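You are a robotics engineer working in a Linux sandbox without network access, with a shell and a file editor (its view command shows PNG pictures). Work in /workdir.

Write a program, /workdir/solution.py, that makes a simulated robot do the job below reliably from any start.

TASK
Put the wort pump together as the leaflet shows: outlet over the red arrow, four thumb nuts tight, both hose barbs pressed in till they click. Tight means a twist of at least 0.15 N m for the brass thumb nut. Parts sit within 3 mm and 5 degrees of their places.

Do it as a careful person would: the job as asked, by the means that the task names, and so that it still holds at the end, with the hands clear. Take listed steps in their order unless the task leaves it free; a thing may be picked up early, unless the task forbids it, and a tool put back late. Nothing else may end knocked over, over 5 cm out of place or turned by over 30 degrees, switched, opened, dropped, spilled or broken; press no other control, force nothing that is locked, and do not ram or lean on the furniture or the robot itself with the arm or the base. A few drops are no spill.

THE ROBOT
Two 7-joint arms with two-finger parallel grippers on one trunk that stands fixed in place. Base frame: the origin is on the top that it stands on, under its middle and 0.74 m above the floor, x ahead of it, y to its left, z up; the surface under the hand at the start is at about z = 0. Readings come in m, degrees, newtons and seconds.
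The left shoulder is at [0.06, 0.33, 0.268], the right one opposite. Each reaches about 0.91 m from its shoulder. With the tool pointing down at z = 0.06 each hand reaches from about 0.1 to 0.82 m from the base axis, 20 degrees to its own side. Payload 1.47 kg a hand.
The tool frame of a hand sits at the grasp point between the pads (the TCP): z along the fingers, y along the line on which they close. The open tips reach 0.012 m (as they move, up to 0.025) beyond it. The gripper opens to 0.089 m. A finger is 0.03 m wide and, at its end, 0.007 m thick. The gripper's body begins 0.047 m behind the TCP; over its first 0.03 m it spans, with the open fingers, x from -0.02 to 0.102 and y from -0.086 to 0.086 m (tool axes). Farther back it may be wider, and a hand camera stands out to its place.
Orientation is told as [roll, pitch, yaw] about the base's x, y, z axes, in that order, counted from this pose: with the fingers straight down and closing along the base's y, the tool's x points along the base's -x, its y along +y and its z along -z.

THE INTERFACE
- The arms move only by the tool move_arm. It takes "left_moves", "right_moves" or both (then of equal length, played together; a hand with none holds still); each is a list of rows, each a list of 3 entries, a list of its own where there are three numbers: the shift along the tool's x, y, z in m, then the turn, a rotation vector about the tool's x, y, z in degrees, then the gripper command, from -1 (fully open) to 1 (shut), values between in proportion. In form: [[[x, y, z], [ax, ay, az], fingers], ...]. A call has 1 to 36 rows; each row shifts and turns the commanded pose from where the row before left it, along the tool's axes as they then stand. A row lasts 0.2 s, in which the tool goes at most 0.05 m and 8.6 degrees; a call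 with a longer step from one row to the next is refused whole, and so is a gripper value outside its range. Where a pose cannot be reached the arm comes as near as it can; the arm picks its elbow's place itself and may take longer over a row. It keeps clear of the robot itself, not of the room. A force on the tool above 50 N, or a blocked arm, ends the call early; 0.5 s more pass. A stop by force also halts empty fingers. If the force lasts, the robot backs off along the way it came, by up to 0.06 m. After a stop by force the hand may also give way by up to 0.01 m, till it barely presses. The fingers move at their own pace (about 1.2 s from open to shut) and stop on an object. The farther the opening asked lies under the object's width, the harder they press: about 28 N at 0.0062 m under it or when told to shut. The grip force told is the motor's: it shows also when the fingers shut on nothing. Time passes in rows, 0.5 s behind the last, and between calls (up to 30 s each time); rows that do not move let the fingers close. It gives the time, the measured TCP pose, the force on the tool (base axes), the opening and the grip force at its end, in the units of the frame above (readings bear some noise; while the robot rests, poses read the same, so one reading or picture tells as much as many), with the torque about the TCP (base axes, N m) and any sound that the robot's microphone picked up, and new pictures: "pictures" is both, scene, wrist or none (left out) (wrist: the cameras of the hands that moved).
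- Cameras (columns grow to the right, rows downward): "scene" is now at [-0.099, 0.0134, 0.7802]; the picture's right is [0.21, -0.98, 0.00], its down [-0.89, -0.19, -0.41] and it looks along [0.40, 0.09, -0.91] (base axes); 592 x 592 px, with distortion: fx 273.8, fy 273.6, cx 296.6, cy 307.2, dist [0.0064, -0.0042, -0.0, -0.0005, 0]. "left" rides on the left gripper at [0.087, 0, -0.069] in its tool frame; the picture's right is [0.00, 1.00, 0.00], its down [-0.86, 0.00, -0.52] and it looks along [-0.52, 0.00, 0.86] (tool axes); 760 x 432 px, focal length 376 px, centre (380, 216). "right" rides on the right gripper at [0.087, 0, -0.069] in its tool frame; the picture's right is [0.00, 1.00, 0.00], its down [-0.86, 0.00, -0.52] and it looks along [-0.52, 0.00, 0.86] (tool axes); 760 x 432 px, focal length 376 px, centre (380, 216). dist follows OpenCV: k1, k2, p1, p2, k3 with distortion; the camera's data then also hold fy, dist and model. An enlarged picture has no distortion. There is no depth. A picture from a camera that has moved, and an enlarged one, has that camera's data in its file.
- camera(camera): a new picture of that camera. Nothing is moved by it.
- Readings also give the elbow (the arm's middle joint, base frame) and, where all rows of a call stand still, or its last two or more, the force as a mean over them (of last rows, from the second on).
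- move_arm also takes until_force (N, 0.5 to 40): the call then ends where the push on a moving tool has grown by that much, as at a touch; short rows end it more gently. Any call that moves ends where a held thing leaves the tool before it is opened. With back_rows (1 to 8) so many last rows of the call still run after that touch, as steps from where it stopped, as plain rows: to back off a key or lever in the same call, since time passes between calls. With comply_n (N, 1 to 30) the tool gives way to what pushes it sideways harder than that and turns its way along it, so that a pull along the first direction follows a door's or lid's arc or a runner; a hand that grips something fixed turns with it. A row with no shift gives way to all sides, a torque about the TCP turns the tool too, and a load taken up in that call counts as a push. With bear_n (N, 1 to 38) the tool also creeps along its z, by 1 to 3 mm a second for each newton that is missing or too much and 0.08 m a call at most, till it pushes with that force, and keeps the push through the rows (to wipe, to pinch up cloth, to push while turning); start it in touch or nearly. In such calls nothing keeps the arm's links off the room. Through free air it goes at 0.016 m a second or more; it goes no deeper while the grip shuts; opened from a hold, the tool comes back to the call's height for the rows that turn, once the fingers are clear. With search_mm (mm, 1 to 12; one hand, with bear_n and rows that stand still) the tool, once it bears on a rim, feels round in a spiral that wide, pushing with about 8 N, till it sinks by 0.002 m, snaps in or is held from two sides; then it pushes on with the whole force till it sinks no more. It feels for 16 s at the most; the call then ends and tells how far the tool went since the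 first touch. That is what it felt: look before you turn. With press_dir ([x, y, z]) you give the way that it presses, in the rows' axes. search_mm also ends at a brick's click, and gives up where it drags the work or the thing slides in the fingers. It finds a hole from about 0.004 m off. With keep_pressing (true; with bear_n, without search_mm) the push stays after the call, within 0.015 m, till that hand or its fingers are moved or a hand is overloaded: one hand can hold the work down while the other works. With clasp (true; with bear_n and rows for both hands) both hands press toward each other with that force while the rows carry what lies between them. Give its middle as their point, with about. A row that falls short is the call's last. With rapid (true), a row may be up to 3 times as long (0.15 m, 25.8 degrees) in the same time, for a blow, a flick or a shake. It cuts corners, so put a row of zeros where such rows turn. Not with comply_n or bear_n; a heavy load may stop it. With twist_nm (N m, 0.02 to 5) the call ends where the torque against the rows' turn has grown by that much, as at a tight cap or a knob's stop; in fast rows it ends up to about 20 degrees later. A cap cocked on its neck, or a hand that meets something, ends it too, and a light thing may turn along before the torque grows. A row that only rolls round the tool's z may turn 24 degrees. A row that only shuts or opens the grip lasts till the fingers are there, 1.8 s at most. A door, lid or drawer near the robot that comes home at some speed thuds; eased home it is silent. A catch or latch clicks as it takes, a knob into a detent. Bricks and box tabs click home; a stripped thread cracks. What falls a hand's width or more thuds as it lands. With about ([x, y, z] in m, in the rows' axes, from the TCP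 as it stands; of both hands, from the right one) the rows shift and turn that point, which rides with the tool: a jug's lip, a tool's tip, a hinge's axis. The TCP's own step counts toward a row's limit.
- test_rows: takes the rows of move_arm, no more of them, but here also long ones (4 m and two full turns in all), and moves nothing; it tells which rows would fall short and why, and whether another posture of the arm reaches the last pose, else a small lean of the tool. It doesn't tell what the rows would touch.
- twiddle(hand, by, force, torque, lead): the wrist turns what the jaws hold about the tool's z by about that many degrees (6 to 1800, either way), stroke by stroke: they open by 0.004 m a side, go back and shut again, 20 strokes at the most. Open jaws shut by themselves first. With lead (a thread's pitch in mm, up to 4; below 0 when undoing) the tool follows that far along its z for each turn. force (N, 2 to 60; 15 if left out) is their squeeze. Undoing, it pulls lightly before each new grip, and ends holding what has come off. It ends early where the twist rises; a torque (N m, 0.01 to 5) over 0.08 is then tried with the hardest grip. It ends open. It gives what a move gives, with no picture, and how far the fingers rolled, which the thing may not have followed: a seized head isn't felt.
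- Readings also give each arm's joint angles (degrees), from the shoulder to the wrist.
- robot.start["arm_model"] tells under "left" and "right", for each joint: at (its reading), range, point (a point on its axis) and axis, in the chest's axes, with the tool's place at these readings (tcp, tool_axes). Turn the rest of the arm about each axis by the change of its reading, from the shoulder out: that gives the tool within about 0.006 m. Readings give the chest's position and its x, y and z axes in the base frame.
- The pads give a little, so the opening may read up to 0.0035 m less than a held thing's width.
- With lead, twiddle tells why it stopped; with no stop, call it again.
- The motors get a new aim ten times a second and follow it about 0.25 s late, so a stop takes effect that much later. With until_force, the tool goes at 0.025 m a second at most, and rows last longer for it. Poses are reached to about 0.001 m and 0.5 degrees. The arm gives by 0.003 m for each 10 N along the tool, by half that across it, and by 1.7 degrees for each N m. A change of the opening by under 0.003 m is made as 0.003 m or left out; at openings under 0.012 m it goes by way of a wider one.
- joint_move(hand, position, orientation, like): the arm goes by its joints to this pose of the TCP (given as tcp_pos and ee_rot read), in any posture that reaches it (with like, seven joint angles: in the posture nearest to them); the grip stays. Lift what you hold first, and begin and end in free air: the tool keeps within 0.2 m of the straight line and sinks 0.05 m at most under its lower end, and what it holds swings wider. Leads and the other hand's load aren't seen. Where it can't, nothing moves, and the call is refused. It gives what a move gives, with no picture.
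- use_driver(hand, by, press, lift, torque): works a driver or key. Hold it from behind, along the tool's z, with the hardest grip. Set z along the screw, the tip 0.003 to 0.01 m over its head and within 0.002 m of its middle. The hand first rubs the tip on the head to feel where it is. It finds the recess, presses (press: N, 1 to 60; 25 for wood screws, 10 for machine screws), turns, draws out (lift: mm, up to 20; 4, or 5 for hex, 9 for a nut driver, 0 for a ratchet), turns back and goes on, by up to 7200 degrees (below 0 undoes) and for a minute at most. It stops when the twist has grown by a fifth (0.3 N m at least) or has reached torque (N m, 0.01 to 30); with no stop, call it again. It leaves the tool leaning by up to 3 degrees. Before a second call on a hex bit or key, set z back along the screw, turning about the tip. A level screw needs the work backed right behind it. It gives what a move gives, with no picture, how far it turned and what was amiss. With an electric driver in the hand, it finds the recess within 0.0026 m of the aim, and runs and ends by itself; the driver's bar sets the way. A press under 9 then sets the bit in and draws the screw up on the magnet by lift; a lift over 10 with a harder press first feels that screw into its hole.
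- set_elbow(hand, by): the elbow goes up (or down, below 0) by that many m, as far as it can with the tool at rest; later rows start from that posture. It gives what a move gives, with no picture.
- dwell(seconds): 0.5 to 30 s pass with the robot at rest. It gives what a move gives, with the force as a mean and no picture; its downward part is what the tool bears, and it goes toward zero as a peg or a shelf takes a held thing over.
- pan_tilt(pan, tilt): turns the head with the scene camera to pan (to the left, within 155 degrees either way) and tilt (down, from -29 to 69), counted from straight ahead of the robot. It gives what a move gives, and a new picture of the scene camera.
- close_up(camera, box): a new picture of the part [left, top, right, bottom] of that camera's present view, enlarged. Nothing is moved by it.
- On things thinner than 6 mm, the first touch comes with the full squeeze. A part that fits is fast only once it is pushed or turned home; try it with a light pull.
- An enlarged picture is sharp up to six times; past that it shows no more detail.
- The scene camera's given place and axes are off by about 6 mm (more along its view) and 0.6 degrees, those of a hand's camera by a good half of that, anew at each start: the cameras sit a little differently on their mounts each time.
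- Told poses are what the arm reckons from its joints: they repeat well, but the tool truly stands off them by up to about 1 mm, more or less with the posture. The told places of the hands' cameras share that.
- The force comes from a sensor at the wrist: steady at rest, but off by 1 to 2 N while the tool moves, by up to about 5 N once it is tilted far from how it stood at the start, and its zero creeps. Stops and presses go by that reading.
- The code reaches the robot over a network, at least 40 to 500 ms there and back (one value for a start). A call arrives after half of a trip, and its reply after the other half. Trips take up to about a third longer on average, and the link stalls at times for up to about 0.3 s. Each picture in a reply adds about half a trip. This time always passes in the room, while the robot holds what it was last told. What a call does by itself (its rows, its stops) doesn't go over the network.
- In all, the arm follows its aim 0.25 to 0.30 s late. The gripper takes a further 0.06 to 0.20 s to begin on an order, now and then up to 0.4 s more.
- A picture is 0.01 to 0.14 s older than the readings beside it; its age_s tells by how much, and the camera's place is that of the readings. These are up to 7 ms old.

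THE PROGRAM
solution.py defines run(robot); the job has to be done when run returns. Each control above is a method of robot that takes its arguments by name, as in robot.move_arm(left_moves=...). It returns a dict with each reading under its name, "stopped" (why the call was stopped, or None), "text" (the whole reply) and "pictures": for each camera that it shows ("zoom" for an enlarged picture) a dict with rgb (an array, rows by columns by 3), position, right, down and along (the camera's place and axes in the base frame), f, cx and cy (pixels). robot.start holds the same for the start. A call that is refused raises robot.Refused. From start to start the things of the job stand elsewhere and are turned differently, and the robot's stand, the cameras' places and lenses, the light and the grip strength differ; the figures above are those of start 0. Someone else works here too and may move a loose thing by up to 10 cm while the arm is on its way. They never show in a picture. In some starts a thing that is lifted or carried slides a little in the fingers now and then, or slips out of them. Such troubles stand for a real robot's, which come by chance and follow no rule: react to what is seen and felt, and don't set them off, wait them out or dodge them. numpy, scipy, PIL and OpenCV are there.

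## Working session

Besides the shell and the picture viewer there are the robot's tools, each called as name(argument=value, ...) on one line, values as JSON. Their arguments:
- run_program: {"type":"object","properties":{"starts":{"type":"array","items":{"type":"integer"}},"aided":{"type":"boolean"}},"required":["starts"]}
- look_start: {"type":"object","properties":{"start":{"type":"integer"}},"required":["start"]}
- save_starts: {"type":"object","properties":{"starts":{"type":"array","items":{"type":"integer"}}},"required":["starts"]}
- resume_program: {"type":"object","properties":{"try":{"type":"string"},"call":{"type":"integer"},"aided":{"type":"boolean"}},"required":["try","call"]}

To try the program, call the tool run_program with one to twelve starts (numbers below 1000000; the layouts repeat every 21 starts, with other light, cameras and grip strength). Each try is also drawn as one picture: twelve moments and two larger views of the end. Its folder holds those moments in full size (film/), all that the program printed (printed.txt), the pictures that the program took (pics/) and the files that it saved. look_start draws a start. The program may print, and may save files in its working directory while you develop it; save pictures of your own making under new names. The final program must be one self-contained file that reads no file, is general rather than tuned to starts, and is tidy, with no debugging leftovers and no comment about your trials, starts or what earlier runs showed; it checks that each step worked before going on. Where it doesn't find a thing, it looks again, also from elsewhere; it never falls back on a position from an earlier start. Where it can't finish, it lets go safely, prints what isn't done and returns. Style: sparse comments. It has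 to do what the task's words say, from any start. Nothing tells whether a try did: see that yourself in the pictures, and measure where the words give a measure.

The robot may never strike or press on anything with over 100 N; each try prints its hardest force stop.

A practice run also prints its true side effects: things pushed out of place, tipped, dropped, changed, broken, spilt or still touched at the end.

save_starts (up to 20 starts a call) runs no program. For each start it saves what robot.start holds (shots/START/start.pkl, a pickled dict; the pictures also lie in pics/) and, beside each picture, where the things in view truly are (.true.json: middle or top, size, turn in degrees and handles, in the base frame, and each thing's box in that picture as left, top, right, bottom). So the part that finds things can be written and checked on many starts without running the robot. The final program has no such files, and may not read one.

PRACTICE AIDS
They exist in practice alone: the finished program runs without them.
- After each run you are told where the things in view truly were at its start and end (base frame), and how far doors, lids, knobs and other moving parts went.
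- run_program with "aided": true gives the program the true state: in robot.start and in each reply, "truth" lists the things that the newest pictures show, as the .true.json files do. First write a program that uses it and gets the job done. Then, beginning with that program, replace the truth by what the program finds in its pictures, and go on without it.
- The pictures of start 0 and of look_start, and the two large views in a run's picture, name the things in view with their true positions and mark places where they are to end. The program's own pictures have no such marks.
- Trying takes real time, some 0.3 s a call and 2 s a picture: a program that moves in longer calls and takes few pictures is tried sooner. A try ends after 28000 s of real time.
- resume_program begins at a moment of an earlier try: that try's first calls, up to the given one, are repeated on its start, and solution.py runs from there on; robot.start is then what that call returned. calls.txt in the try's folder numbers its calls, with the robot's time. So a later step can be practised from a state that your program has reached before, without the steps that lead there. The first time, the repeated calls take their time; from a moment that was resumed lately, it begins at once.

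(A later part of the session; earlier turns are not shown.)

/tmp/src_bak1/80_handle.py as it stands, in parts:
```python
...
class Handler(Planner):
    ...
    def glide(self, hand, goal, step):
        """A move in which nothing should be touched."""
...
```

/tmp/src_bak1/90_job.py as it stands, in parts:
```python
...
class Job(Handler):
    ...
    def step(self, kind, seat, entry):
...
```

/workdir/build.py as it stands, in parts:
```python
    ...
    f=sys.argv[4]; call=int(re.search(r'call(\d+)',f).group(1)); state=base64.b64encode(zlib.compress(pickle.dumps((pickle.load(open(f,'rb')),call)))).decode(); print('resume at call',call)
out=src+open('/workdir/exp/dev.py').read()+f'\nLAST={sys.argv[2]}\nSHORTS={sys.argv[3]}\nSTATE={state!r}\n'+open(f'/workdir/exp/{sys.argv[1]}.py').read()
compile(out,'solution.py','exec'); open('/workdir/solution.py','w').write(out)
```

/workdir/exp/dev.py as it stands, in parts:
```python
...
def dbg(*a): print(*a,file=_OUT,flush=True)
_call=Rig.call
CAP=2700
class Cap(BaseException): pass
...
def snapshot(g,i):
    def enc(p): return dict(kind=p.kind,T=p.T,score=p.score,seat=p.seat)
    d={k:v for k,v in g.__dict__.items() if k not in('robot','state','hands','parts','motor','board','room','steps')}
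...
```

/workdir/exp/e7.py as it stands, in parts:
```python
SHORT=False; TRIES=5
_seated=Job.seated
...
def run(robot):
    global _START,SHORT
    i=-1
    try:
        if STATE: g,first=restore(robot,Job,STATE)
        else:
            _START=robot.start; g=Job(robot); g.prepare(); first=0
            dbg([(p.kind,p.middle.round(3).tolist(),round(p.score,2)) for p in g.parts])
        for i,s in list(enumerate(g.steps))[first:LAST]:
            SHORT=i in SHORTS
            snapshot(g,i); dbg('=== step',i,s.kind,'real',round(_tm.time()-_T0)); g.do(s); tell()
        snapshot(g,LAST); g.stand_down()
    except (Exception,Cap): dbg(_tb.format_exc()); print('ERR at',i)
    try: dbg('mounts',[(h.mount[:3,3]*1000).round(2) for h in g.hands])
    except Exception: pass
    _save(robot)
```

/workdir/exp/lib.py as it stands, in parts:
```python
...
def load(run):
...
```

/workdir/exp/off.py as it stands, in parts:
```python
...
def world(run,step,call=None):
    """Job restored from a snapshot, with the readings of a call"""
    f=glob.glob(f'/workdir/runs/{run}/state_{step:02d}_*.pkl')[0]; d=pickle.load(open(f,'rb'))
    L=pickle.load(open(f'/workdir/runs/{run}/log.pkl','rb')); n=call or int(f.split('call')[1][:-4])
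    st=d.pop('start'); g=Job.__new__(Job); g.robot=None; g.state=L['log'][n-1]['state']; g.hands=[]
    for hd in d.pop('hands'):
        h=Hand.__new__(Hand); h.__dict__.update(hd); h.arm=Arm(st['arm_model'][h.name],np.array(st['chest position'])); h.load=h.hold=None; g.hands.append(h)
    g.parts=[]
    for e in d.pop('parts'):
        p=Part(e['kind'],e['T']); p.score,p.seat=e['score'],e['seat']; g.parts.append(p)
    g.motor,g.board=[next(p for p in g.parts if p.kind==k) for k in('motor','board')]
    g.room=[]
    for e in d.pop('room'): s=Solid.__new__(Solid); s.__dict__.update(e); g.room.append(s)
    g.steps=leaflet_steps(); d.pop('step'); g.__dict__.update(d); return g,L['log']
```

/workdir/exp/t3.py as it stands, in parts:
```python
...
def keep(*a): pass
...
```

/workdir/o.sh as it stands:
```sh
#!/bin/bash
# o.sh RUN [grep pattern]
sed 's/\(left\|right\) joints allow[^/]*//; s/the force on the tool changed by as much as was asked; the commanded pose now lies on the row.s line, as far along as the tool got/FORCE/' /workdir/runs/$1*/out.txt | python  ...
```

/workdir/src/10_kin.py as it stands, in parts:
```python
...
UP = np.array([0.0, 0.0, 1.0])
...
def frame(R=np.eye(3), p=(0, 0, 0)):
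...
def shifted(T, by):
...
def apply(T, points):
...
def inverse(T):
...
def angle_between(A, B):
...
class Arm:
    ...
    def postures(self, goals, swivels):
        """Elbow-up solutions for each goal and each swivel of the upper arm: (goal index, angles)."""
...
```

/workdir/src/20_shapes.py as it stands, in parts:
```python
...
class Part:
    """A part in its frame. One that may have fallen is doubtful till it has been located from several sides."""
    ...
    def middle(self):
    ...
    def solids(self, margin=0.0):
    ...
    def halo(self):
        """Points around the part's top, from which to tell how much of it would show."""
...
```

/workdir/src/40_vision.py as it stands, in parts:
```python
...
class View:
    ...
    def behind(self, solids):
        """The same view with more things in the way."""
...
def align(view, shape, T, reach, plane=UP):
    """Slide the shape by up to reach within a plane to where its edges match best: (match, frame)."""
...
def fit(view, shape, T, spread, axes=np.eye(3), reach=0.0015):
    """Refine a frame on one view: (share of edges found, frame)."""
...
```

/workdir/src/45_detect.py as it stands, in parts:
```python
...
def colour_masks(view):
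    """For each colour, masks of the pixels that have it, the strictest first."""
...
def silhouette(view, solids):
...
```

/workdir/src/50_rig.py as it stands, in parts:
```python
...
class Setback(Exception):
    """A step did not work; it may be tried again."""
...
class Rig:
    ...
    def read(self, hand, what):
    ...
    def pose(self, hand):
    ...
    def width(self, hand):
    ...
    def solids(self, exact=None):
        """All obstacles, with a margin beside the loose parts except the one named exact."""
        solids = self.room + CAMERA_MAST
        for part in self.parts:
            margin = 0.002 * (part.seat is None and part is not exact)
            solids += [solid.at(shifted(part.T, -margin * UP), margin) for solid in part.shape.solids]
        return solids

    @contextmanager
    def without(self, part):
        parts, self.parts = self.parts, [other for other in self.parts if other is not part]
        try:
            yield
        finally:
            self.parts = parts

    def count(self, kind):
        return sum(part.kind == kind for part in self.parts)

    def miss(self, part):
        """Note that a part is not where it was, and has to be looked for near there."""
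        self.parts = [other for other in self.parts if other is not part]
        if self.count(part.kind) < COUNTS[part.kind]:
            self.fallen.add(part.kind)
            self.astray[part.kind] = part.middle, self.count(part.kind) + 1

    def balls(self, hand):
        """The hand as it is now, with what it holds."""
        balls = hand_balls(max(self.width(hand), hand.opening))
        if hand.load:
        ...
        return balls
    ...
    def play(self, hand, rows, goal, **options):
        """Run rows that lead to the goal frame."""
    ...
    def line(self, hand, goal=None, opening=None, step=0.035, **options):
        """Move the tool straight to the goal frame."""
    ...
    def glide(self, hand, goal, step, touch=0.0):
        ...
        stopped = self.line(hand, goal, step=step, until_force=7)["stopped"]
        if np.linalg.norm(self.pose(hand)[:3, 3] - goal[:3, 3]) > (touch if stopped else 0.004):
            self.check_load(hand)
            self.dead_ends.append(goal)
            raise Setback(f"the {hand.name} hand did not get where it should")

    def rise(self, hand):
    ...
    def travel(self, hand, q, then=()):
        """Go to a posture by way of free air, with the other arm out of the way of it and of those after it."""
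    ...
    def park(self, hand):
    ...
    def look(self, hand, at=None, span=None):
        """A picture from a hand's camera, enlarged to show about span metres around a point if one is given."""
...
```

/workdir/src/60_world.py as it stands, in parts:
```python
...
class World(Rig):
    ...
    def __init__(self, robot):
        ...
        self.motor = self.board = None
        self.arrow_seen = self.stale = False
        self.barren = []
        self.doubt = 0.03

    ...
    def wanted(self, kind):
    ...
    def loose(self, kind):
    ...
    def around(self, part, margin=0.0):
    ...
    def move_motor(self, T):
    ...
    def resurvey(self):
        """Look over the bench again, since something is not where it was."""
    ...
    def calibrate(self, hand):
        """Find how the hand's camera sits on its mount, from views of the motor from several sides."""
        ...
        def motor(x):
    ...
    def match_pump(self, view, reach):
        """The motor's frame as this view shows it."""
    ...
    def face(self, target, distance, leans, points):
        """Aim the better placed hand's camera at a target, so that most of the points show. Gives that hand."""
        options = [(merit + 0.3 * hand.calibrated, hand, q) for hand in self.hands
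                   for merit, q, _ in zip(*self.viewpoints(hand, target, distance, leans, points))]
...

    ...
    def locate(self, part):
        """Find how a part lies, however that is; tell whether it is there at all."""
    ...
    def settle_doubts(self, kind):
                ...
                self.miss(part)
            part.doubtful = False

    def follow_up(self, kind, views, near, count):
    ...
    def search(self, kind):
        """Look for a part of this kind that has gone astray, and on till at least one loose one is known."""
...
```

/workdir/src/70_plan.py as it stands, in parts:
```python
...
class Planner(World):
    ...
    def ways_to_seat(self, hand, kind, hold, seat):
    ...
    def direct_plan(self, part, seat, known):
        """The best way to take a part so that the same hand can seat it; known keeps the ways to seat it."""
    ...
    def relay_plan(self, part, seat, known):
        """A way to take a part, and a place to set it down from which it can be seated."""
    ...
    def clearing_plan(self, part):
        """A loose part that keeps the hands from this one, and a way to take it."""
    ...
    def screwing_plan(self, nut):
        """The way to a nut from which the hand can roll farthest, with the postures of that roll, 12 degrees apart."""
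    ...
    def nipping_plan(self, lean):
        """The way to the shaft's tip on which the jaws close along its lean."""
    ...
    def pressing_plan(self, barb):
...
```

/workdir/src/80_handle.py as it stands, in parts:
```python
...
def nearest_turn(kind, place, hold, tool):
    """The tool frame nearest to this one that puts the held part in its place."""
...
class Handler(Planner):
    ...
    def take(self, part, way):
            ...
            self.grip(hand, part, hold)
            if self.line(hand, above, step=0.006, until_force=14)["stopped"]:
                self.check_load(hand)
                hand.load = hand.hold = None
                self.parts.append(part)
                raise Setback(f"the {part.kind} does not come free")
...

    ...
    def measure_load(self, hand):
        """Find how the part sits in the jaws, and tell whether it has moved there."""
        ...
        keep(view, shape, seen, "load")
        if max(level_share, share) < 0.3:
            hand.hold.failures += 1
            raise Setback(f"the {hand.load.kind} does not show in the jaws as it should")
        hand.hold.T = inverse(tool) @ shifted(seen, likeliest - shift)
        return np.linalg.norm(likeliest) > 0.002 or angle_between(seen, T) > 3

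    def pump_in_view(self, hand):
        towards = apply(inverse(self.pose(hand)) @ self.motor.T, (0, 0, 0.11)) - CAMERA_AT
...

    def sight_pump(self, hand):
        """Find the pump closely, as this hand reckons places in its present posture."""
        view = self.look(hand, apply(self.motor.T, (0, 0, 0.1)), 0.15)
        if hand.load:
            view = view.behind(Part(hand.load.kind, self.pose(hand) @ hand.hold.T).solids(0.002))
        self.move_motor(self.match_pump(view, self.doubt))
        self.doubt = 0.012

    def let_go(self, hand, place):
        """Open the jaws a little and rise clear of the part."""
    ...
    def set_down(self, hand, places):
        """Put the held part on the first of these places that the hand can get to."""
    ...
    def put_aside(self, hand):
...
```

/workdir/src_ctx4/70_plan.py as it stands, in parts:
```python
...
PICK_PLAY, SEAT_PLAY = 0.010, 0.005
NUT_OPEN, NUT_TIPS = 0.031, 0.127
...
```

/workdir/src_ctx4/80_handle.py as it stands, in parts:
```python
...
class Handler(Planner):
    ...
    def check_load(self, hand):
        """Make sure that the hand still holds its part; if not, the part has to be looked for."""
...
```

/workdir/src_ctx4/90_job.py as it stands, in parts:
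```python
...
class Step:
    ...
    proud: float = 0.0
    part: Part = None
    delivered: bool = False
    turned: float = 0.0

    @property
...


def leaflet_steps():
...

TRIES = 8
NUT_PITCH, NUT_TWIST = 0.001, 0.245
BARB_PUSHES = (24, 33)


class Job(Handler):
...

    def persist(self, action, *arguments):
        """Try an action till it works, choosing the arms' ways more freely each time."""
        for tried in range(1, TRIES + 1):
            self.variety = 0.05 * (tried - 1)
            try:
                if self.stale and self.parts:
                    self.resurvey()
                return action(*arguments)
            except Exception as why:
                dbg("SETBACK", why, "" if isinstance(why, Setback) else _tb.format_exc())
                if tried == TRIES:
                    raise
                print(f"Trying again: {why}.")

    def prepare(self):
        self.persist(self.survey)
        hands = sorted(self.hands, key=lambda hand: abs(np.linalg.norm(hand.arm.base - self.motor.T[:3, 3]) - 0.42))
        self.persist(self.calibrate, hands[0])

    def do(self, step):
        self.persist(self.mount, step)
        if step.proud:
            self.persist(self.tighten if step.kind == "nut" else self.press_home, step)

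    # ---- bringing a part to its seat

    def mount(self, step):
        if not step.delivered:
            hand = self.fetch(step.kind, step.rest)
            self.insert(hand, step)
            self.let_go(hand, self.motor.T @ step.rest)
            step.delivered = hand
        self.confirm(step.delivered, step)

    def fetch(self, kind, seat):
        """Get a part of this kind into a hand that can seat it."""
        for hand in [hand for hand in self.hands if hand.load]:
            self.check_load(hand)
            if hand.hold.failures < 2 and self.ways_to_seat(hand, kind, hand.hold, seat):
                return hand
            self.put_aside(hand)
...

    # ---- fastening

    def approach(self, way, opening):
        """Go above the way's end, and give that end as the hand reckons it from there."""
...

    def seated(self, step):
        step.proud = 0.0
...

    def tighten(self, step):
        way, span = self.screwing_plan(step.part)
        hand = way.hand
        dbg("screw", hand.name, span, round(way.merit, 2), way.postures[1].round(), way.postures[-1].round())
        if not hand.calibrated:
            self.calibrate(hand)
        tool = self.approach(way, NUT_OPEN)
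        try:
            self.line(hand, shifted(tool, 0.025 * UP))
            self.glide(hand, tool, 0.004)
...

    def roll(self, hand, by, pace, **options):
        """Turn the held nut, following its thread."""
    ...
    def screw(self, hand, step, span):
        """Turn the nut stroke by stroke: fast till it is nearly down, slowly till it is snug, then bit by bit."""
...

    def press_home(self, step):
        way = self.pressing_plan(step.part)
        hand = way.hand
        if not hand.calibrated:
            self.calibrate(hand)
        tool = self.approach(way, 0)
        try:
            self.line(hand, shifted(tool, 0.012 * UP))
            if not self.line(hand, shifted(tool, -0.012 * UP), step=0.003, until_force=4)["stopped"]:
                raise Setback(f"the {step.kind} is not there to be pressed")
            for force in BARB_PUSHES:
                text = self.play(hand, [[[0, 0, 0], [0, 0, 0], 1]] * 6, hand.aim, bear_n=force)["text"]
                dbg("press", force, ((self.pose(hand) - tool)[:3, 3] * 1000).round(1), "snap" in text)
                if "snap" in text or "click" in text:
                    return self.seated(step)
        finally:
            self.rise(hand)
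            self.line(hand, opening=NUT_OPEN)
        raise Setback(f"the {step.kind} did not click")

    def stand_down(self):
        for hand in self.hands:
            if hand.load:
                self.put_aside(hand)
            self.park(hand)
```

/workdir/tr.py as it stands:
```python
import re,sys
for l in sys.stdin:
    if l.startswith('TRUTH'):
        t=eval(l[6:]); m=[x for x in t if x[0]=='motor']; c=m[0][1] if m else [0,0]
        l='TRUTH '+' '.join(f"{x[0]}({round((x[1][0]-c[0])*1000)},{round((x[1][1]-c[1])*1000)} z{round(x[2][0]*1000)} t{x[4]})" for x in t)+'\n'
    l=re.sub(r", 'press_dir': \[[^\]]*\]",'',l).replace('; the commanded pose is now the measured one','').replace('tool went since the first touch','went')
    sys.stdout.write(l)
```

```bash
cd /workdir && python - <<'EOF'
p='src/90_job.py'; s=open(p).read()
def rep(a,b):
    global s
    assert s.count(a)==1,(s.count(a),a)
    s=s.replace(a,b)
rep('''    part: Part = None
    delivered: bool = False
    turned: float = 0.0
''','''    part: Part = None
    turned: float = 0.0
    clicks: int = 0
''')
rep("TRIES = 8","TRIES = 14")
a=s.index("    def persist(self"); b=s.index("    # ---- fastening")
s=s[:a]+'''    def persist(self, action, *arguments):
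        """Try an action till it works, choosing the arms' ways more freely each time."""
        for tried in range(TRIES):
            self.variety = min(0.04 * tried, 0.3)
            try:
                return action(*arguments)
            except Exception as why:
                dbg("SETBACK", why, "" if isinstance(why, Setback) else _tb.format_exc())
                if tried == TRIES - 1:
                    raise
                print(f"Trying again: {why}.")

    def do(self, step):
        self.dead_ends, step.clicks = [], self.clicks
        self.persist(self.advance, step)

    def advance(self, step):
        if self.stale:
            self.resurvey()
        if step.part is None:
            self.mount(step)
        if step.turned < 500:
            self.confirm(step)
        if step.kind == "nut":
            self.tighten(step)
        elif step.proud:
            self.press_home(step)

    # ---- bringing a part to its seat

    def mount(self, step):
        hand = self.holder(step)
        if not hand and step.kind == "cover":
            self.straighten_shaft()
        hand = hand or self.fetch(step.kind, step.rest)
        try:
            self.insert(hand, step)
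            self.deliver(step, self.let_go(hand, self.motor.T @ step.rest))
        except Setback:
            near = self.astray.get(step.kind, (np.zeros(3),))[0]
            if not hand.load and np.linalg.norm((near - (self.motor.T @ step.rest)[:3, 3])[:2]) < 0.02:
                self.deliver(step, Part(step.kind, self.motor.T @ step.rest))
            raise

    def deliver(self, step, part):
        step.part, part.seat = part, step.rest
        self.parts.append(part)

    def holder(self, step):
        """The hand that holds a part which it can seat, if there is one. Any other load is put aside."""
        for hand in [hand for hand in self.hands if hand.load]:
            self.check_load(hand)
            if (hand.load.kind == step.kind and hand.hold.failures < 2
                    and self.ways_to_seat(hand, step.kind, hand.hold, step.rest)):
                return hand
            self.put_aside(hand)
        return None

    def fetch(self, kind, seat):
        """Get a part of this kind into a hand that can seat it."""
        for _ in range(5):
            self.search(kind)
            parts, known = self.loose(kind)[:self.wanted(kind)], {}
            parts = [part for part in parts if part.bottom > 0.05 and not self.variety > 0.25] or parts
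            plans = [(way, part, None) for part in parts for way in [self.direct_plan(part, seat, known)] if way]
            for part in parts:
                plan = None if plans else self.relay_plan(part, seat, known)
                plans += [(plan[0], part, plan[1])] if plan else []
            if not plans:
                self.make_room(parts)
                continue
            way, part, layover = max(plans, key=lambda plan: plan[0].merit)
            dbg("plan", kind, part.middle.round(3), round(part.tilt), way.hand.name, "lean", round(way.hold.lean), "merit", round(way.merit, 2), layover is not None)
            if not way.hand.calibrated:
                self.calibrate(way.hand)
                continue
            self.take(part, way)
            if layover is None:
                return way.hand
            self.set_down(way.hand, [layover])
        raise Setback(f"the {kind} could not be brought to the pump")

    def make_room(self, parts):
        """Where there is no way to take any of these parts: make sure how they lie, else move a neighbour aside."""
        for part in parts:
            if not part.located:
                part.doubtful = True
                return
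        for part in parts:
            neighbour, way = self.clearing_plan(part) or (None, None)
            if way and not way.hand.calibrated:
                return self.calibrate(way.hand)
            if way:
                self.take(neighbour, way)
                return self.put_aside(way.hand)
            part.doubtful = True
        raise Setback(f"no way to take the {parts[0].kind}")

    def hover(self, hand, step):
        """Bring the held part over its seat, and measure how it is held."""
        for _ in range(3):
            ways = self.ways_to_seat(hand, step.kind, hand.hold, step.rest)
            if not ways:
                break
            self.travel(hand, ways[0].postures[0], ways[0].postures[1:])
            if not self.measure_load(hand):
                return ways[0]
        hand.hold.failures += 1
        raise Setback(f"no way to seat the {step.kind} as it is held")

    def insert(self, hand, step):
        way, entry = self.hover(hand, step), step.entry - step.proud
        height = hand.aim[2, 3]
        try:
            if not self.pump_in_view(hand):
                self.glide(hand, shifted(way.tool, (entry + 0.012 - way.drop) * UP), 0.005)
            if self.pump_in_view(hand):
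                self.sight_pump(hand)
            place = self.motor.T @ step.rest
            if step.kind in ("washer", "impeller"):
                place = shifted(place, self.shaft_lean(hand))
            tool = nearest_turn(step.kind, place, hand.hold, self.pose(hand))
            self.glide(hand, shifted(tool, (entry + 0.004) * UP), 0.005)
            self.lower(hand, tool, way.drop)
        except Setback:
            self.withdraw(hand, height)
            raise

    def shaft_in(self, view):
        """How well the tip of the shaft shows in a view, and how far it stands off the pump's axis."""
        shaft = next(part for part in self.fitted if part.kind == "shaft")
        view = view.behind(self.around(shaft))
        match, T = align(view, shaft.shape, shaft.T, 0.003)
        share, T = fit(view, shaft.shape, T, (0.002, 0.002, 0, 0, 0, 0), reach=0.0008)
        dbg("shaft", round(match, 2), round(share, 2), ((T - shaft.T)[:3, 3] * 1000).round(2))
        keep(view, shaft.shape, T, "shaft")
        return share > 0.4, (T - shaft.T)[:3, 3] * (share > 0.4)

    def shaft_lean(self, hand):
        view = self.look(hand, apply(self.motor.T, (0, 0, 0.11)), 0.04)
        return self.shaft_in(view.behind(self.load_solids(hand, 0.001)))[1]

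    def straighten_shaft(self):
        """The cover's socket only finds a shaft that stands about straight, so nip its tip if it leans."""
        for _ in range(2):
            hand = self.face_pump(self.motor)
            self.sight_pump(hand)
            lean = self.shaft_lean(hand)
            if np.linalg.norm(lean) < SHAFT_LEAN:
                return
            way = self.nipping_plan(lean)
            with self.down_at(way, NIP_OPEN) as tool:
                self.glide(way.hand, tool, 0.004, touch=0.002)
                self.line(way.hand, opening=0)

    def lower(self, hand, tool, drop):
        """Bring the part down to within drop of its seat, feeling for the way wherever it catches."""
        kind, goal = hand.load.kind, shifted(tool, (drop - 0.001 if drop else -0.002) * UP)
        misses, before = 0, np.inf

        def gap():
            self.check_load(hand)
            dbg("lowered", kind, ((self.pose(hand) - tool)[:3, 3] * 1000).round(1), "drop", drop)
            return self.pose(hand)[2, 3] - tool[2, 3] - drop

        while misses < 3:
            self.line(hand, goal, step=0.003, until_force=6)
            left = gap()
            if left < (0.0008 if drop else 0.0022):
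                return
            if left > before - 0.001:
                self.line(hand, bear_n=6 if "barb" in kind else 9, search_mm=3, press_dir=(-tool[2, :3]).tolist())
                before, left = left, gap()
                if left < before - 0.0015 or left < (0.0012 if drop else 0.0026):
                    goal[:2, 3] = self.pose(hand)[:2, 3]
                    if left < 0.0026:
                        return left < -0.002 and self.line(hand, goal, step=0.003)
                else:
                    misses += 1
                    self.line(hand, shifted(hand.aim, 0.003 * UP))
                    goal[:2, 3] = tool[:2, 3] + self.random.normal(0, 0.0005, 2)
                    self.line(hand, frame(goal[:3, :3], (*goal[:2, 3], hand.aim[2, 3])), step=0.001, until_force=6)
            before = left
        raise Setback(f"the {kind} does not go down to its seat")

    def withdraw(self, hand, height):
        """Lift the part off the pump again; where it sticks, leave it there to be taken anew."""
        if not hand.load:
            self.line(hand, opening=self.width(hand) + SEAT_PLAY)
        stopped = self.line(hand, shifted(hand.aim, (height - hand.aim[2, 3]) * UP), step=0.005, until_force=12)["stopped"]
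        self.check_load(hand)
        if hand.load:
            hand.hold.failures += not self.stale
        if hand.load and stopped:
            self.parts.append(self.let_go(hand, self.pose(hand) @ hand.hold.T))
            self.parts[-1].doubtful = True

    def face_pump(self, part, anew=False):
        """A hand whose camera looks at the pump, and at this part of it."""
        for hand in [] if anew else self.hands:
            if hand.calibrated and self.pump_in_view(hand) and self.pose(hand)[2, 3] < 0.3:
                return hand
        hand = self.face(apply(self.motor.T, (0, 0, 0.11)), 0.17, (10, 25), part.halo())
        if not hand:
            raise Setback("no camera can look at the pump")
        return hand

    def shows_seated(self, hand, step):
        part = step.part
        view = self.look(hand, apply(self.motor.T, (0, 0, 0.11)), 0.14)
        try:
            self.move_motor(self.match_pump(view, self.doubt))
        except Setback:
            return False
        if part.kind == "impeller":
            orange = colour_masks(view)["orange"][0][silhouette(view, part.solids())]
            return orange.any() and orange.mean() > 0.25 and self.shaft_in(view)[0]
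        view = view.behind(self.around(part))
        heights = np.arange(0, step.entry + 0.004, 0.002)
        matches = [align(view, part.shape, shifted(part.T, z * UP), 0)[0] for z in heights]
        dbg("confirm", step.kind, np.round(matches, 2).tolist())
        keep(view, part.shape, part.T, "confirm")
        return max(matches) > 0.4 and np.argmax(matches) < 2

    def confirm(self, step):
        """Make sure by pictures that the part is on its seat. If it is not, it counts as loose again."""
        part, stale = step.part, self.stale
        if not any(self.shows_seated(self.face_pump(part, anew), step) for anew in (False, True)):
            found, seat = self.locate(part), self.motor.T @ step.rest
            off = apply(inverse(seat), part.middle) - part.shape.middle
            askew = angle_between(part.T, seat) if part.shape.symmetry == 360 else part.tilt
            if not found or np.hypot(*off[:2]) > 0.003 or not -0.002 - step.proud < off[2] < 0.0025 or askew > 5:
                step.part = part.seat = None
                if not found:
                    self.miss(part)
                raise Setback(f"the {step.kind} is not on its seat")
            part.T = seat
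        self.astray.pop(step.kind, None) if self.wanted(step.kind) == 0 else None
        self.stale = stale

'''+s[b:]
a=s.index("    def approach(self"); b=s.index("    def seated(self")
s=s[:a]+'''    @contextmanager
    def down_at(self, way, opening):
        """Go to just above the way's end, give that end as the hand reckons it from there, and leave it afterwards."""
        hand, end = way.hand, apply(inverse(self.motor.T), way.tool[:3, 3])
        if not hand.calibrated:
            self.calibrate(hand)
        self.line(hand, opening=opening)
        self.travel(hand, way.postures[0], way.postures[1:])
        self.sight_pump(hand)
        tool = frame(way.tool[:3, :3], apply(self.motor.T, end))
        self.line(hand, shifted(tool, 0.025 * UP))
        try:
            yield tool
        finally:
            self.line(hand, opening=opening)
            self.rise(hand)

'''+s[b:]
a=s.index("    def tighten(self"); b=s.index("    def roll(self")
s=s[:a]+'''    def tighten(self, step):
        way, span = self.screwing_plan(step.part)
        dbg("screw", way.hand.name, span, round(way.merit, 2), way.postures[1].round(), way.postures[-1].round())
        with self.down_at(way, NUT_OPEN) as tool:
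            self.glide(way.hand, tool, 0.004)
            self.screw(way.hand, step, span)
        self.seated(step)

'''+s[b:]
a=s.index("    def press_home(self")
s=s[:a]+'''    def press_home(self, step):
        """Push the barb in with the shut fingers till it clicks."""
        way = self.pressing_plan(step.part)
        hand = way.hand
        with self.down_at(way, 0) as tool:
            self.line(hand, shifted(tool, 0.012 * UP))
            if not self.line(hand, shifted(tool, -0.012 * UP), step=0.003, until_force=4)["stopped"]:
                raise Setback(f"the {step.kind} is not there to be pressed")
            for force in BARB_PUSHES:
                self.play(hand, [[[0, 0, 0], [0, 0, 0], 1]] * 6, hand.aim, bear_n=force)
                dbg("press", force, ((self.pose(hand) - tool)[:3, 3] * 1000).round(1), self.clicks - step.clicks)
                if self.clicks > step.clicks:
                    break
            else:
                raise Setback(f"the {step.kind} did not click")
        self.line(hand, opening=NUT_OPEN)
        self.seated(step)

    def stand_down(self):
        for hand in self.hands:
            if hand.load:
                self.put_aside(hand)
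            self.park(hand)


def run(robot):
    job = Job(robot)
    undone = list(job.steps)
    try:
        job.persist(job.survey)
        while undone:
            job.do(undone[0])
            undone.pop(0)
    except Exception as why:
        print(f"Giving up: {why}. Not done: {', '.join(step.kind for step in undone)}.")
    try:
        job.persist(job.stand_down)
    except Exception as why:
        print(f"The arms could not be put away: {why}.")
    if not undone:
        print("The pump is assembled.")
'''
rep("BARB_PUSHES = (24, 33)\n","BARB_PUSHES = (24, 33)\nSHAFT_LEAN = 0.0012\n")
open(p,'w').write(s)

p='src/80_handle.py'; s=open(p).read()
rep('''        view = self.look(hand, apply(self.motor.T, (0, 0, 0.1)), 0.15)
        if hand.load:
            view = view.behind(Part(hand.load.kind, self.pose(hand) @ hand.hold.T).solids(0.002))
''','''        view = self.look(hand, apply(self.motor.T, (0, 0, 0.1)), 0.15).behind(self.load_solids(hand, 0.002))
''')
rep('''    def pump_in_view(self''','''    def load_solids(self, hand, margin):
        return Part(hand.load.kind, self.pose(hand) @ hand.hold.T).solids(margin) if hand.load else []

    def pump_in_view(self''')
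rep('''        if max(level_share, share) < 0.3:
            hand.hold.failures += 1
''','''        if max(level_share, share) < 0.3:
            self.line(hand)
            self.check_load(hand)
            hand.hold.failures += 1
''')
open(p,'w').write(s)
EOF
```

```text
(no output)
```

```bash
cd /workdir && python - <<'EOF'
def rep(a,b):
    global s
    assert s.count(a)==1,(s.count(a),a)
    s=s.replace(a,b)
p='src/90_job.py'; s=open(p).read()
a=s.index("    def lower(self"); b=s.index("    def withdraw(self")
s=s[:a]+'''    def lower(self, hand, tool, drop, entry):
        """Bring the part down to within drop of its seat, feeling for the way wherever it catches."""
        kind, goal = hand.load.kind, shifted(tool, (drop - 0.001 if drop else -0.002) * UP)
        enough, misses, before = min(0.0024, entry - drop - 0.0006), 0, np.inf

        def gap():
            self.check_load(hand)
            dbg("lowered", kind, ((self.pose(hand) - tool)[:3, 3] * 1000).round(1), "drop", round(drop, 4))
            return self.pose(hand)[2, 3] - tool[2, 3] - drop

        while misses < 3:
            self.line(hand, goal, step=0.003, until_force=6)
            left = gap()
            if left > max(enough, before - 0.001):
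                self.line(hand, bear_n=6 if "barb" in kind else 9, search_mm=3, press_dir=(-tool[2, :3]).tolist())
                before, left = left, gap()
                goal[:2, 3] = self.pose(hand)[:2, 3]
                if left > max(enough, before - 0.0015):
                    misses, goal[:2, 3] = misses + 1, tool[:2, 3] + self.random.normal(0, 0.0005, 2)
                    self.line(hand, shifted(hand.aim, 0.003 * UP))
                    self.line(hand, frame(goal[:3, :3], (*goal[:2, 3], hand.aim[2, 3])), step=0.001, until_force=6)
                elif drop and left < -0.002:
                    self.line(hand, goal, step=0.003)
            if left < enough:
                return
            before = left
        raise Setback(f"the {kind} does not go down to its seat")

'''+s[b:]
rep("self.lower(hand, tool, way.drop)","self.lower(hand, tool, way.drop, entry)")
rep('''        part, stale = step.part, self.stale
''','''        part = step.part
''')
rep('''        self.astray.pop(step.kind, None) if self.wanted(step.kind) == 0 else None
        self.stale = stale
''','''        self.stale = False
''')
rep("and not self.variety > 0.25]","and self.variety < 0.25]")
rep('''        for hand in [] if anew else self.hands:
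            if hand.calibrated and self.pump_in_view(hand) and self.pose(hand)[2, 3] < 0.3:
                return hand
''','''        hand = min(self.hands, key=lambda hand: np.linalg.norm(hand.aim[:3, 3] - part.middle))
        if not anew and hand.calibrated and self.pump_in_view(hand) and hand.aim[2, 3] < 0.3:
            return hand
''')
rep('''["stopped"]
        self.check_load(hand)
        if hand.load:
            hand.hold.failures += not self.stale
        if hand.load and stopped:
''','''["stopped"]
        self.check_load(hand)
        if hand.load:
            hand.hold.failures += not self.stale
        if hand.load and stopped:
''')
open(p,'w').write(s)
p='src/80_handle.py'; s=open(p).read()
rep('''            if self.line(hand, above, step=0.006, until_force=14)["stopped"]:
                self.check_load(hand)
                hand.load = hand.hold = None
''','''            stopped = self.line(hand, above, step=0.006, until_force=14)["stopped"]
            self.check_load(hand)
            if stopped and "force" in stopped:
                hand.load = hand.hold = None
''')
open(p,'w').write(s)
p='src/50_rig.py'; s=open(p).read()
rep('''        if np.linalg.norm(self.pose(hand)[:3, 3] - goal[:3, 3]) > (touch if stopped else 0.004):
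            self.check_load(hand)
''','''        self.check_load(hand)
        if np.linalg.norm(self.pose(hand)[:3, 3] - goal[:3, 3]) > (touch if stopped else 0.004):
''')
open(p,'w').write(s)
p='src/60_world.py'; s=open(p).read()
rep("merit + 0.3 * hand.calibrated","merit + 0.6 * hand.calibrated")
rep("            part.doubtful = False\n","            part.doubtful, part.located = False, True\n")
open(p,'w').write(s)

p='exp/dev.py'; s=open(p).read()
rep("def enc(p): return dict(kind=p.kind,T=p.T,score=p.score,seat=p.seat)","def enc(p): return {k:v for k,v in p.__dict__.items() if k!='shape'}")
rep("p.score,p.seat=e['score'],e['seat']; g.parts","p.__dict__.update(e); g.parts")
rep("CAP=2700","CAP=4000")
open(p,'w').write(s)
p='exp/off.py'; s=open(p).read()
rep("p.score,p.seat=e['score'],e['seat']; g.parts","p.__dict__.update(e); g.parts")
rep("g.steps=leaflet_steps(); d.pop","g.clutter,g.dead_ends,g.fallen,g.astray=0.025,[],set(),{}\n    g.steps=leaflet_steps(); d.pop")
open(p,'w').write(s)
p='exp/e7.py'; s=open(p).read()
rep("SHORT=False; TRIES=5","SHORT=False; TRIES=9")
rep("g.prepare()","g.persist(g.survey)")
open(p,'w').write(s)
EOF
cat > /tmp/a.py <<'EOF'
exec(open('/workdir/exp/off.py').read())
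import time
for run,last in (('024_start106',13),('024_start116',16)):
  for i in (0,1,2,3,4,5,6,10,11,15):
    if i>last: continue
    g,L=world(run,i); s=g.steps[i]; t=time.time()
    for p in g.loose(s.kind)[:2]:
        w=g.direct_plan(p,s.rest,{})
        if w:
            with g.without(p): ws=g.ways_to_seat(w.hand,s.kind,w.hold,s.rest)
            print(run,i,s.kind,w.hand.name,round(w.hold.lean),round(w.merit,2),'drop',round(ws[0].drop,4),round(time.time()-t,1))
        else: print(run,i,s.kind,None,p.middle.round(3))
EOF
python /tmp/a.py
```

```text
024_start106 0 housing right 0 1.45 drop 0.0 0.8
024_start106 1 shaft right 12 1.29 drop 0.005 0.7
024_start106 2 washer left 0 1.43 drop 0.035 0.5
024_start106 2 washer right 0 1.22 drop 0.035 1.2
024_start106 3 impeller right 12 1.21 drop 0.0208 0.7
024_start106 4 washer right 0 1.25 drop 0.007 0.7
024_start106 5 seal right 0 1.43 drop 0.0051 0.3
024_start106 6 sleeve left 0 1.55 drop 0.0 0.6
024_start106 6 sleeve right 0 1.41 drop 0.0 1.2
024_start106 10 cover left 0 1.57 drop 0.0 0.2
024_start106 11 nut left 0 1.25 drop 0.0 0.7
024_start106 11 nut right 0 1.53 drop 0.0 1.0
024_start116 0 housing left 0 1.27 drop 0.0 0.8
024_start116 1 shaft left 40 1.02 drop 0.005 0.6
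024_start116 2 washer left 12 1.27 drop 0.0352 0.7
024_start116 2 washer left 12 1.27 drop 0.0352 1.4
024_start116 3 impeller right 0 1.61 drop 0.0202 0.2
024_start116 4 washer left 12 1.21 drop 0.0075 0.9
024_start116 5 seal left 0 1.43 drop 0.0051 0.3
024_start116 6 sleeve right 0 1.44 drop 0.0 0.6
024_start116 6 sleeve left 0 1.48 drop 0.0 1.3
024_start116 10 cover left 0 1.53 drop 0.0 0.6
024_start116 11 nut right 12 1.43 drop 0.0 0.3
024_start116 11 nut left 40 1.06 drop 0.0 0.8
024_start116 15 blue barb None [ 0.205 -0.222  0.011]
```

```bash
cd /workdir && python build.py e7 2 '[11,12,13,14]' && (python -m pyflakes solution.py 2>&1 | head)
```

```text
python3.13: No module named pyflakes
```

run_program(starts=[115], aided=true)

```text
start 115: the program ran to its end; ended at 136 s after 81 calls; force stops 0; side effects: none; picture: runs/027_start115/film.png
truly, at the start (base frame, m): pump motor middle [0.256, 0.083, 0.065], turned -112.0 degrees; pump housing middle [0.626, 0.206, 0.025], turned -149.0 degrees; thrust washer middle [0.12, -0.177, 0.039], turned -135.0 degrees; impeller middle [0.064, 0.101, 0.012], turned -78.0 degrees; thrust washer middle [0.081, -0.138, 0.039], turned -135.0 degrees; housing seal middle [0.177, -0.078, 0.039], turned -135.0 degrees; pump cover middle [0.42, 0.296, 0.014], turned -175.0 degrees; stud sleeve middle [0.545, 0.346, 0.009], turned -48.0 degrees; stud sleeve middle [0.386, -0.018, 0.009], turned 46.0 degrees; stud sleeve middle [0.116, 0.024, 0.009], turned 50.0 degrees; stud sleeve middle [0.344, 0.242, 0.009], turned -42.0 degrees; brass thumb nut middle [0.415, 0.025, 0.008], turned 129.0 degrees; brass thumb nut middle [0.164, 0.17, 0.008], turned 129.0 degrees; brass thumb nut middle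 [-0.032, -0.14, 0.008], turned 111.0 degrees; brass thumb nut middle [0.082, -0.24, 0.008], turned -92.0 degrees; blue hose barb middle [0.298, -0.094, 0.011], turned -46.0 degrees
truly, at the end (base frame, m): pump motor middle [0.256, 0.083, 0.065], turned -112.0 degrees; pump housing middle [0.251, 0.069, 0.091], turned -111.0 degrees; ceramic shaft middle [0.256, 0.082, 0.093], turned -145.0 degrees; thrust washer middle [0.12, -0.177, 0.039], turned -135.0 degrees; impeller middle [0.064, 0.101, 0.012], turned -78.0 degrees; thrust washer middle [0.081, -0.138, 0.039], turned -135.0 degrees; housing seal middle [0.177, -0.078, 0.039], turned -135.0 degrees; pump cover middle [0.42, 0.296, 0.014], turned -175.0 degrees; stud sleeve middle [0.545, 0.346, 0.009], turned -48.0 degrees; stud sleeve middle [0.386, -0.018, 0.009], turned 46.0 degrees; stud sleeve middle [0.116, 0.024, 0.009], turned 50.0 degrees; stud sleeve middle [0.344, 0.242, 0.009], turned -42.0 degrees; brass thumb nut middle [0.415, 0.025, 0.008], turned 129.0 degrees; brass thumb nut middle [0.164, 0.17, 0.008], turned 129.0 degrees; brass thumb nut middle [-0.032, -0.14, 0.008], turned 111.0 degrees; brass thumb nut middle [0.082, -0.24, 0.008], turned -92.0 degrees
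```

```bash
cd /workdir; ./o.sh 027 . 190 | cut -c1-190
```

```text
   1 joint l t2.5 r4 [0.2611, 0.3298, 0.4559] [-0.1, -0.1, 60.2] F [0.5, 0.0, -0.1] w 0.0888 0.0  
   2 joint r t4.4 r6 [0.2611, -0.3305, 0.4555] [0.1, 0.1, -60.0] F [0.0, 0.1, 0.1] w 0.0888 0.0  
   3 pan_tilt {'pan': 14.663289819288753, 'tilt': 60} 
   4 close_up {'camera': 'scene', 'box': [219, 269, 369, 419]} 
   5 close_up {'camera': 'scene', 'box': [294, 303, 456, 465]} 
   6 joint r t10.9 r20 [0.2268, 0.0546, 0.2197] [0.0, 0.0, 44.9] F [0.2, 0.2, 0.0] w 0.0888 0.0  
   7 close_up {'camera': 'right', 'box': [100, 57, 657, 374]} 
   8 joint r t13.2 r24 [0.2879, 0.0661, 0.2214] [0.0, 29.8, -30.4] F [0.0, 0.0, 0.2] w 0.0888 0.1  
   9 close_up {'camera': 'right', 'box': [101, 57, 658, 374]} 
   10 joint l t14.9 r28 [0.2544, 0.3822, 0.4557] [-0.1, 0.2, 75.2] F [-0.2, 0.1, 0.1] w 0.0888 0.0  
   11 joint r t18.3 r31 [0.2788, 0.1212, 0.22] [0.3, 0.0, -120.1] F [0.0, 0.0, -0.1] w 0.0888 0.1  
   12 close_up {'camera': 'right', 'box': [102, 59, 656, 374]} 
   13 joint r t21.4 r37 [0.2941, 0.0621, 0.22] [0.0, 0.0, 149.9] F [0.0, 0.0, -0.1] w 0.0888 0.1  
   14 close_up {'camera': 'right', 'box': [102, 58, 657, 374]} 
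pump 0.63 0.84 [-1.8 -3.  -4.1] 0.23
pump 0.64 0.85 [-3.8  0.7 -2.4] 0.29
pump 0.6 0.84 [-1.1 -0.5 -4.5] 0.48
pump 0.57 0.77 [ 0.6 -1.4 -3.9] 0.39
calibrated right 0.73 [-0.04  5.16 -3.12  0.39  0.04  0.4 ] [0.2562 0.0824 0.    ]
   15 joint r t24.4 r41 [0.1767, -0.1413, 0.2127] [-0.1, 15.2, 120.1] F [0.5, 0.0, -0.1] w 0.0888 0.0  
   16 camera {'camera': 'right'} 
board right 0.86 [ 0.169  -0.1271  0.    ]
head [[0.001, 0.001, -0.0], [-0.001, 0.001, 0.0]] [ 0.1  0.1  0.3 -0.1  0.1 -0.3] [ 0.   0.2  0.  -0.2]
   17 joint l t26.1 r44 [0.2608, 0.3296, 0.4555] [0.1, -0.2, 61.7] F [-0.2, -0.1, 0.2] w 0.0888 0.1  
   18 joint r t28.4 r47 [0.2613, -0.3304, 0.4558] [-0.1, 0.1, 60.1] F [0.1, 0.0, 0.2] w 0.0888 0.0  
   19 pan_tilt {'pan': 14.864443052135643, 'tilt': 60} 
   20 close_up {'camera': 'scene', 'box': [294, 303, 456, 465]} 
board again [-0.  0.  0.]
   21 close_up {'camera': 'scene', 'box': [238, 153, 371, 286]} 
   22 close_up {'camera': 'scene', 'box': [284, 212, 439, 367]} 
   23 close_up {'camera': 'scene', 'box': [349, 293, 535, 479]} 
   24 close_up {'camera': 'scene', 'box': [130, 188, 277, 335]} 
   25 close_up {'camera': 'scene', 'box': [163, 260, 336, 434]} 
   26 close_up {'camera': 'scene', 'box': [209, 365, 422, 578]} 
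[('motor', [0.256, 0.082, 0.066], 0.76), ('board', [0.169, -0.127, 0.014], 0.89), ('sleeve', [0.547, 0.347, 0.009], 0.91), ('housing', [0.641, 0.214, 0.025], 0.77), ('cover', [0.422, 0.297, 
=== step 0 housing real 79
plan housing [0.641 0.214 0.025] 0 left lean 0 merit 1.35 False
   27 joint l t46.7 r84 [0.2186, 0.1034, 0.2193] [0.3, 0.2, -30.1] F [-0.2, 0.0, 0.2] w 0.0888 0.1  
   28 close_up {'camera': 'left', 'box': [102, 60, 658, 376]} 
   29 joint l t48.6 r86 [0.2876, 0.1004, 0.2214] [0.1, 30.2, 30.0] F [-0.4, 0.1, -0.2] w 0.0888 0.0  
   30 close_up {'camera': 'left', 'box': [102, 58, 658, 374]} 
   31 joint l t52.6 r92 [0.2779, 0.0458, 0.2202] [0.1, -0.2, 119.8] F [0.1, 0.0, -0.1] w 0.0888 0.0  
   32 close_up {'camera': 'left', 'box': [103, 57, 658, 373]} 
   33 joint l t55.6 r96 [0.2934, 0.1041, 0.2194] [0.2, 0.0, -150.0] F [0.0, -0.2, -0.3] w 0.0888 0.2  
   34 close_up {'camera': 'left', 'box': [102, 59, 658, 375]} 
pump 0.66 0.78 [-1.5 -1.3 -5.3] 0.47
pump 0.61 0.8 [-1.3 -1.3 -5.2] 0.56
pump 0.52 0.45 [ 2.7 -1.9 -1.1] 0.51
pump 0.57 0.48 [-0.7  4.1 -2.4] 0.42
calibrated left 0.72 [ 0.95  1.78 -4.81 -0.07  0.14  0.32] [ 0.2557  0.0829 -0.0006]
plan housing [0.641 0.214 0.025] 0 left lean 0 merit 1.52 False
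   35 joint l t59.9 r103 [0.6408, 0.2131, 0.12] [0.2, -0.2, -149.3] F [-0.1, 0.2, -0.4] w 0.0888 0.0  
   36 camera {'camera': 'left'} 
   37 move_ l t62.8 r107 [0.6408, 0.2131, 0.1199] [0.2, -0.2, -149.4] F [-0.2, 0.1, -0.4] w 0.0681 0.0  
   38 close_up {'camera': 'left', 'box': [85, 28, 664, 357]} 
measure housing 0.75 0.67 [ 0.6391  0.2133 -0.    ] -149.8
   39 move_ l t65.4 r111 [0.6392, 0.2127, 0.1002] [-0.3, 0.0, -149.8] F [-0.2, 0.0, -0.2] w 0.0681 0.1  
   40 move_ l t67.5 r113 [0.639, 0.2134, 0.0698] [-0.3, 0.0, -149.9] F [0.0, 0.4, -0.3] w 0.0681 0.1 {'until_force': 7} 
   41 move_ l t69.3 r115 [0.6393, 0.2135, 0.0513] [-0.3, 0.0, -149.9] F [-0.1, 0.4, -0.1] w 0.0681 0.1 {'until_force': 7} 
   42 move_ l t71.2 r118 [0.6393, 0.2135, 0.0515] [-0.3, 0.0, -149.9] F [-0.2, 0.1, -0.1] w 0.058 28.1  
   43 move_ l t72.9 r120 [0.639, 0.2131, 0.0698] [-0.3, 0.0, -149.9] F [-0.5, 0.0, -1.5] w 0.058 27.5 {'until_force': 14} 
   44 move_ l t74.5 r123 [0.639, 0.2135, 0.1194] [-0.3, 0.0, -149.8] F [-0.1, 0.1, -1.6] w 0.058 27.5  
   45 move_ l t77.4 r129 [0.4572, 0.0974, 0.2065] [-0.3, 0.0, -131.1] F [-0.3, 0.2, -1.3] w 0.058 27.1  
   46 joint l t78.5 r130 [0.4578, 0.0964, 0.2074] [-0.3, 0.0, -131.2] F [-0.1, 0.3, -1.5] w 0.058 27.2  
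   47 move_ l t81.0 r134 [0.2653, 0.0894, 0.2178] [-0.4, 0.1, -112.3] F [-0.2, 0.0, -1.6] w 0.058 27.5  
   48 joint l t82.2 r137 [0.266, 0.0896, 0.2183] [-0.2, 0.1, -112.2] F [-0.2, 0.1, -1.2] w 0.058 27.6  
   49 move_ l t83.4 r139 [0.2563, 0.0832, 0.1917] [-0.2, 0.1, -112.2] F [0.1, 0.4, -0.6] w 0.058 27.4  
   50 close_up {'camera': 'left', 'box': [0, 0, 760, 432]} 
in hand housing 0.75 0.75 shift [-2.1  0.5  1.4] [-0.9  0.3  0.5] turn [-0.  -0.   0.1] [-0.   0.1  0. ]
   51 close_up {'camera': 'left', 'box': [113, 45, 641, 345]} 
pump 0.37 0.85 [ 0.6 -0.2  0.7] 0.15
   52 move_ l t86.4 r144 [0.2567, 0.0836, 0.1647] [-0.2, 0.1, -112.2] F [-0.1, 0.1, -1.3] w 0.058 27.7 {'until_force': 7} 
   53 move_ l t90.8 r152 [0.2569, 0.0833, 0.1183] [-0.2, 0.1, -112.3] F [-0.2, 0.0, -0.2] w 0.058 27.9 {'until_force': 6} / stopped in row 17 (left hand): FORCE
lowered housing [ 0.1 -0.5  0.2] drop 0.0
   54 move_ l t92.3 r154 [0.2569, 0.0833, 0.1183] [-0.2, 0.1, -112.3] F [0.1, 0.0, -0.2] w 0.0623 0.0  
   55 move_ l t93.9 r156 [0.2566, 0.084, 0.1584] [-0.1, 0.1, -112.2] F [-0.3, 0.1, -0.1] w 0.0623 0.0  
   56 move_ l t94.9 r157 [0.257, 0.0843, 0.1881] [-0.1, 0.1, -112.2] F [-0.2, 0.1, -0.7] w 0.0623 0.0  
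   57 close_up {'camera': 'left', 'box': [116, 62, 640, 361]} 
pump 0.57 0.68 [ 0.4 -0.5 -0.7] 0.31
confirm housing [0.7, 0.71, 0.55, 0.4, 0.27, 0.24, 0.22, 0.16, 0.16, 0.14, 0.12, 0.09, 0.06, 0.08, 0.08, 0.09, 0.06, 0.07, 0.05, 0.05, -0.0, 0.02, 0.03, 0.05]
TRUTH motor(0,0 z0 t0) housing(-4,-14 z66 t0)
=== step 1 shaft real 159
plan shaft [ 0.158 -0.215  0.028] 0 left lean 12 merit 1.4 False
   58 joint r t97.1 r161 [0.2542, -0.2777, 0.4558] [-0.1, 0.1, 75.3] F [0.1, -0.3, -0.3] w 0.0888 0.1  
   59 joint l t99.7 r163 [0.1612, -0.2048, 0.1507] [0.0, -12.1, -105.1] F [0.0, -0.3, -0.1] w 0.0623 0.0  
   60 camera {'camera': 'left'} 
   61 move_ l t103.6 r170 [0.1612, -0.2048, 0.1507] [0.0, -12.0, -105.1] F [-0.4, -0.2, -0.2] w 0.0179 0.0  
   62 close_up {'camera': 'left', 'box': [251, 70, 504, 214]} 
measure shaft 0.63 0.83 [ 0.159  -0.2142  0.004 ] 0.0
   63 move_ l t105.1 r172 [0.161, -0.2078, 0.1319] [0.0, -12.1, -105.2] F [-0.5, 0.0, -0.2] w 0.0179 0.1  
   64 move_ l t107.3 r175 [0.1589, -0.2144, 0.1015] [0.0, -12.0, -105.2] F [-0.1, -0.3, 0.4] w 0.0179 0.1 {'until_force': 7} 
   65 move_ l t109.7 r178 [0.1589, -0.2135, 0.0713] [0.0, -12.0, -105.2] F [-0.1, -0.2, 0.1] w 0.0179 0.1 {'until_force': 7} 
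   66 move_ l t111.4 r180 [0.159, -0.2136, 0.0714] [0.0, -12.0, -105.2] F [0.0, -0.2, 0.2] w 0.008 28.1  
   67 move_ l t113.4 r185 [0.1589, -0.2131, 0.1015] [0.0, -12.0, -105.1] F [-0.2, -0.1, -0.4] w 0.008 27.9 {'until_force': 14} 
   68 move_ l t115.0 r187 [0.162, -0.2035, 0.1502] [0.0, -12.0, -105.1] F [0.1, 0.1, -0.7] w 0.008 28.1  
   69 move_ l t118.7 r194 [0.2662, 0.09, 0.2359] [0.1, -12.2, -112.0] F [0.2, -0.4, -0.3] w 0.008 28.2  
   70 joint l t120.1 r198 [0.2674, 0.0896, 0.2367] [0.0, -12.2, -112.0] F [0.1, 0.0, -0.1] w 0.008 27.4  
   71 move_ l t121.4 r200 [0.2571, 0.0834, 0.2109] [0.0, -12.2, -112.1] F [0.1, 0.3, 0.0] w 0.008 27.7  
   72 close_up {'camera': 'left', 'box': [203, 137, 550, 335]} 
in hand shaft 0.68 0.67 shift [-0.4 -0.1  1.3] [ 0.2 -0.1  0.2] turn [0. 0. 0.] [  0.3 -13.5  -0. ]
   73 close_up {'camera': 'left', 'box': [116, 0, 637, 296]} 
pump 0.57 0.69 [ 0.1  0.  -0.4] 0.03
   74 move_ l t125.6 r210 [0.2565, 0.083, 0.1518] [0.0, -12.2, -112.0] F [0.0, 0.1, 0.0] w 0.008 27.8 {'until_force': 7} 
   75 move_ l t127.4 r215 [0.257, 0.0831, 0.1398] [0.0, -12.2, -112.1] F [-0.1, -0.2, -0.2] w 0.008 28.5 {'until_force': 6} 
lowered shaft [0.2 0.2 4.2] drop 0.005
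   76 move_ l t129.1 r218 [0.2571, 0.083, 0.1402] [0.0, -12.2, -112.1] F [0.0, -0.2, -0.3] w 0.014 0.0  
   77 move_ l t131.0 r221 [0.2566, 0.0829, 0.1808] [0.0, -12.2, -112.0] F [0.1, -0.2, -0.5] w 0.014 0.1  
   78 move_ l t132.0 r222 [0.2566, 0.0828, 0.2099] [0.1, -12.2, -112.0] F [-0.3, -0.2, 0.9] w 0.014 0.1  
   79 close_up {'camera': 'left', 'box': [123, 5, 631, 293]} 
pump 0.62 0.72 [-0.6  0.4  0.3] 0.14
confirm shaft [0.71, 0.68, 0.5, 0.42, 0.46, 0.51, 0.52, 0.41]
TRUTH motor(0,0 z0 t0) housing(-5,-14 z66 t0) shaft(0,-1 z69 t0)
   80 joint l t134.7 r227 [0.2607, 0.33, 0.4555] [0.3, -0.4, -75.5] F [-0.2, 0.0, -0.4] w 0.014 0.0  
   81 joint r t135.9 r228 [0.2608, -0.3303, 0.4555] [0.1, -0.2, 61.8] F [0.1, -0.1, 0.1] w 0.0888 0.0  
mounts [array([ 0.95,  1.78, -4.81]), array([-0.04,  5.16, -3.12])]
real 228 cpu 19
```

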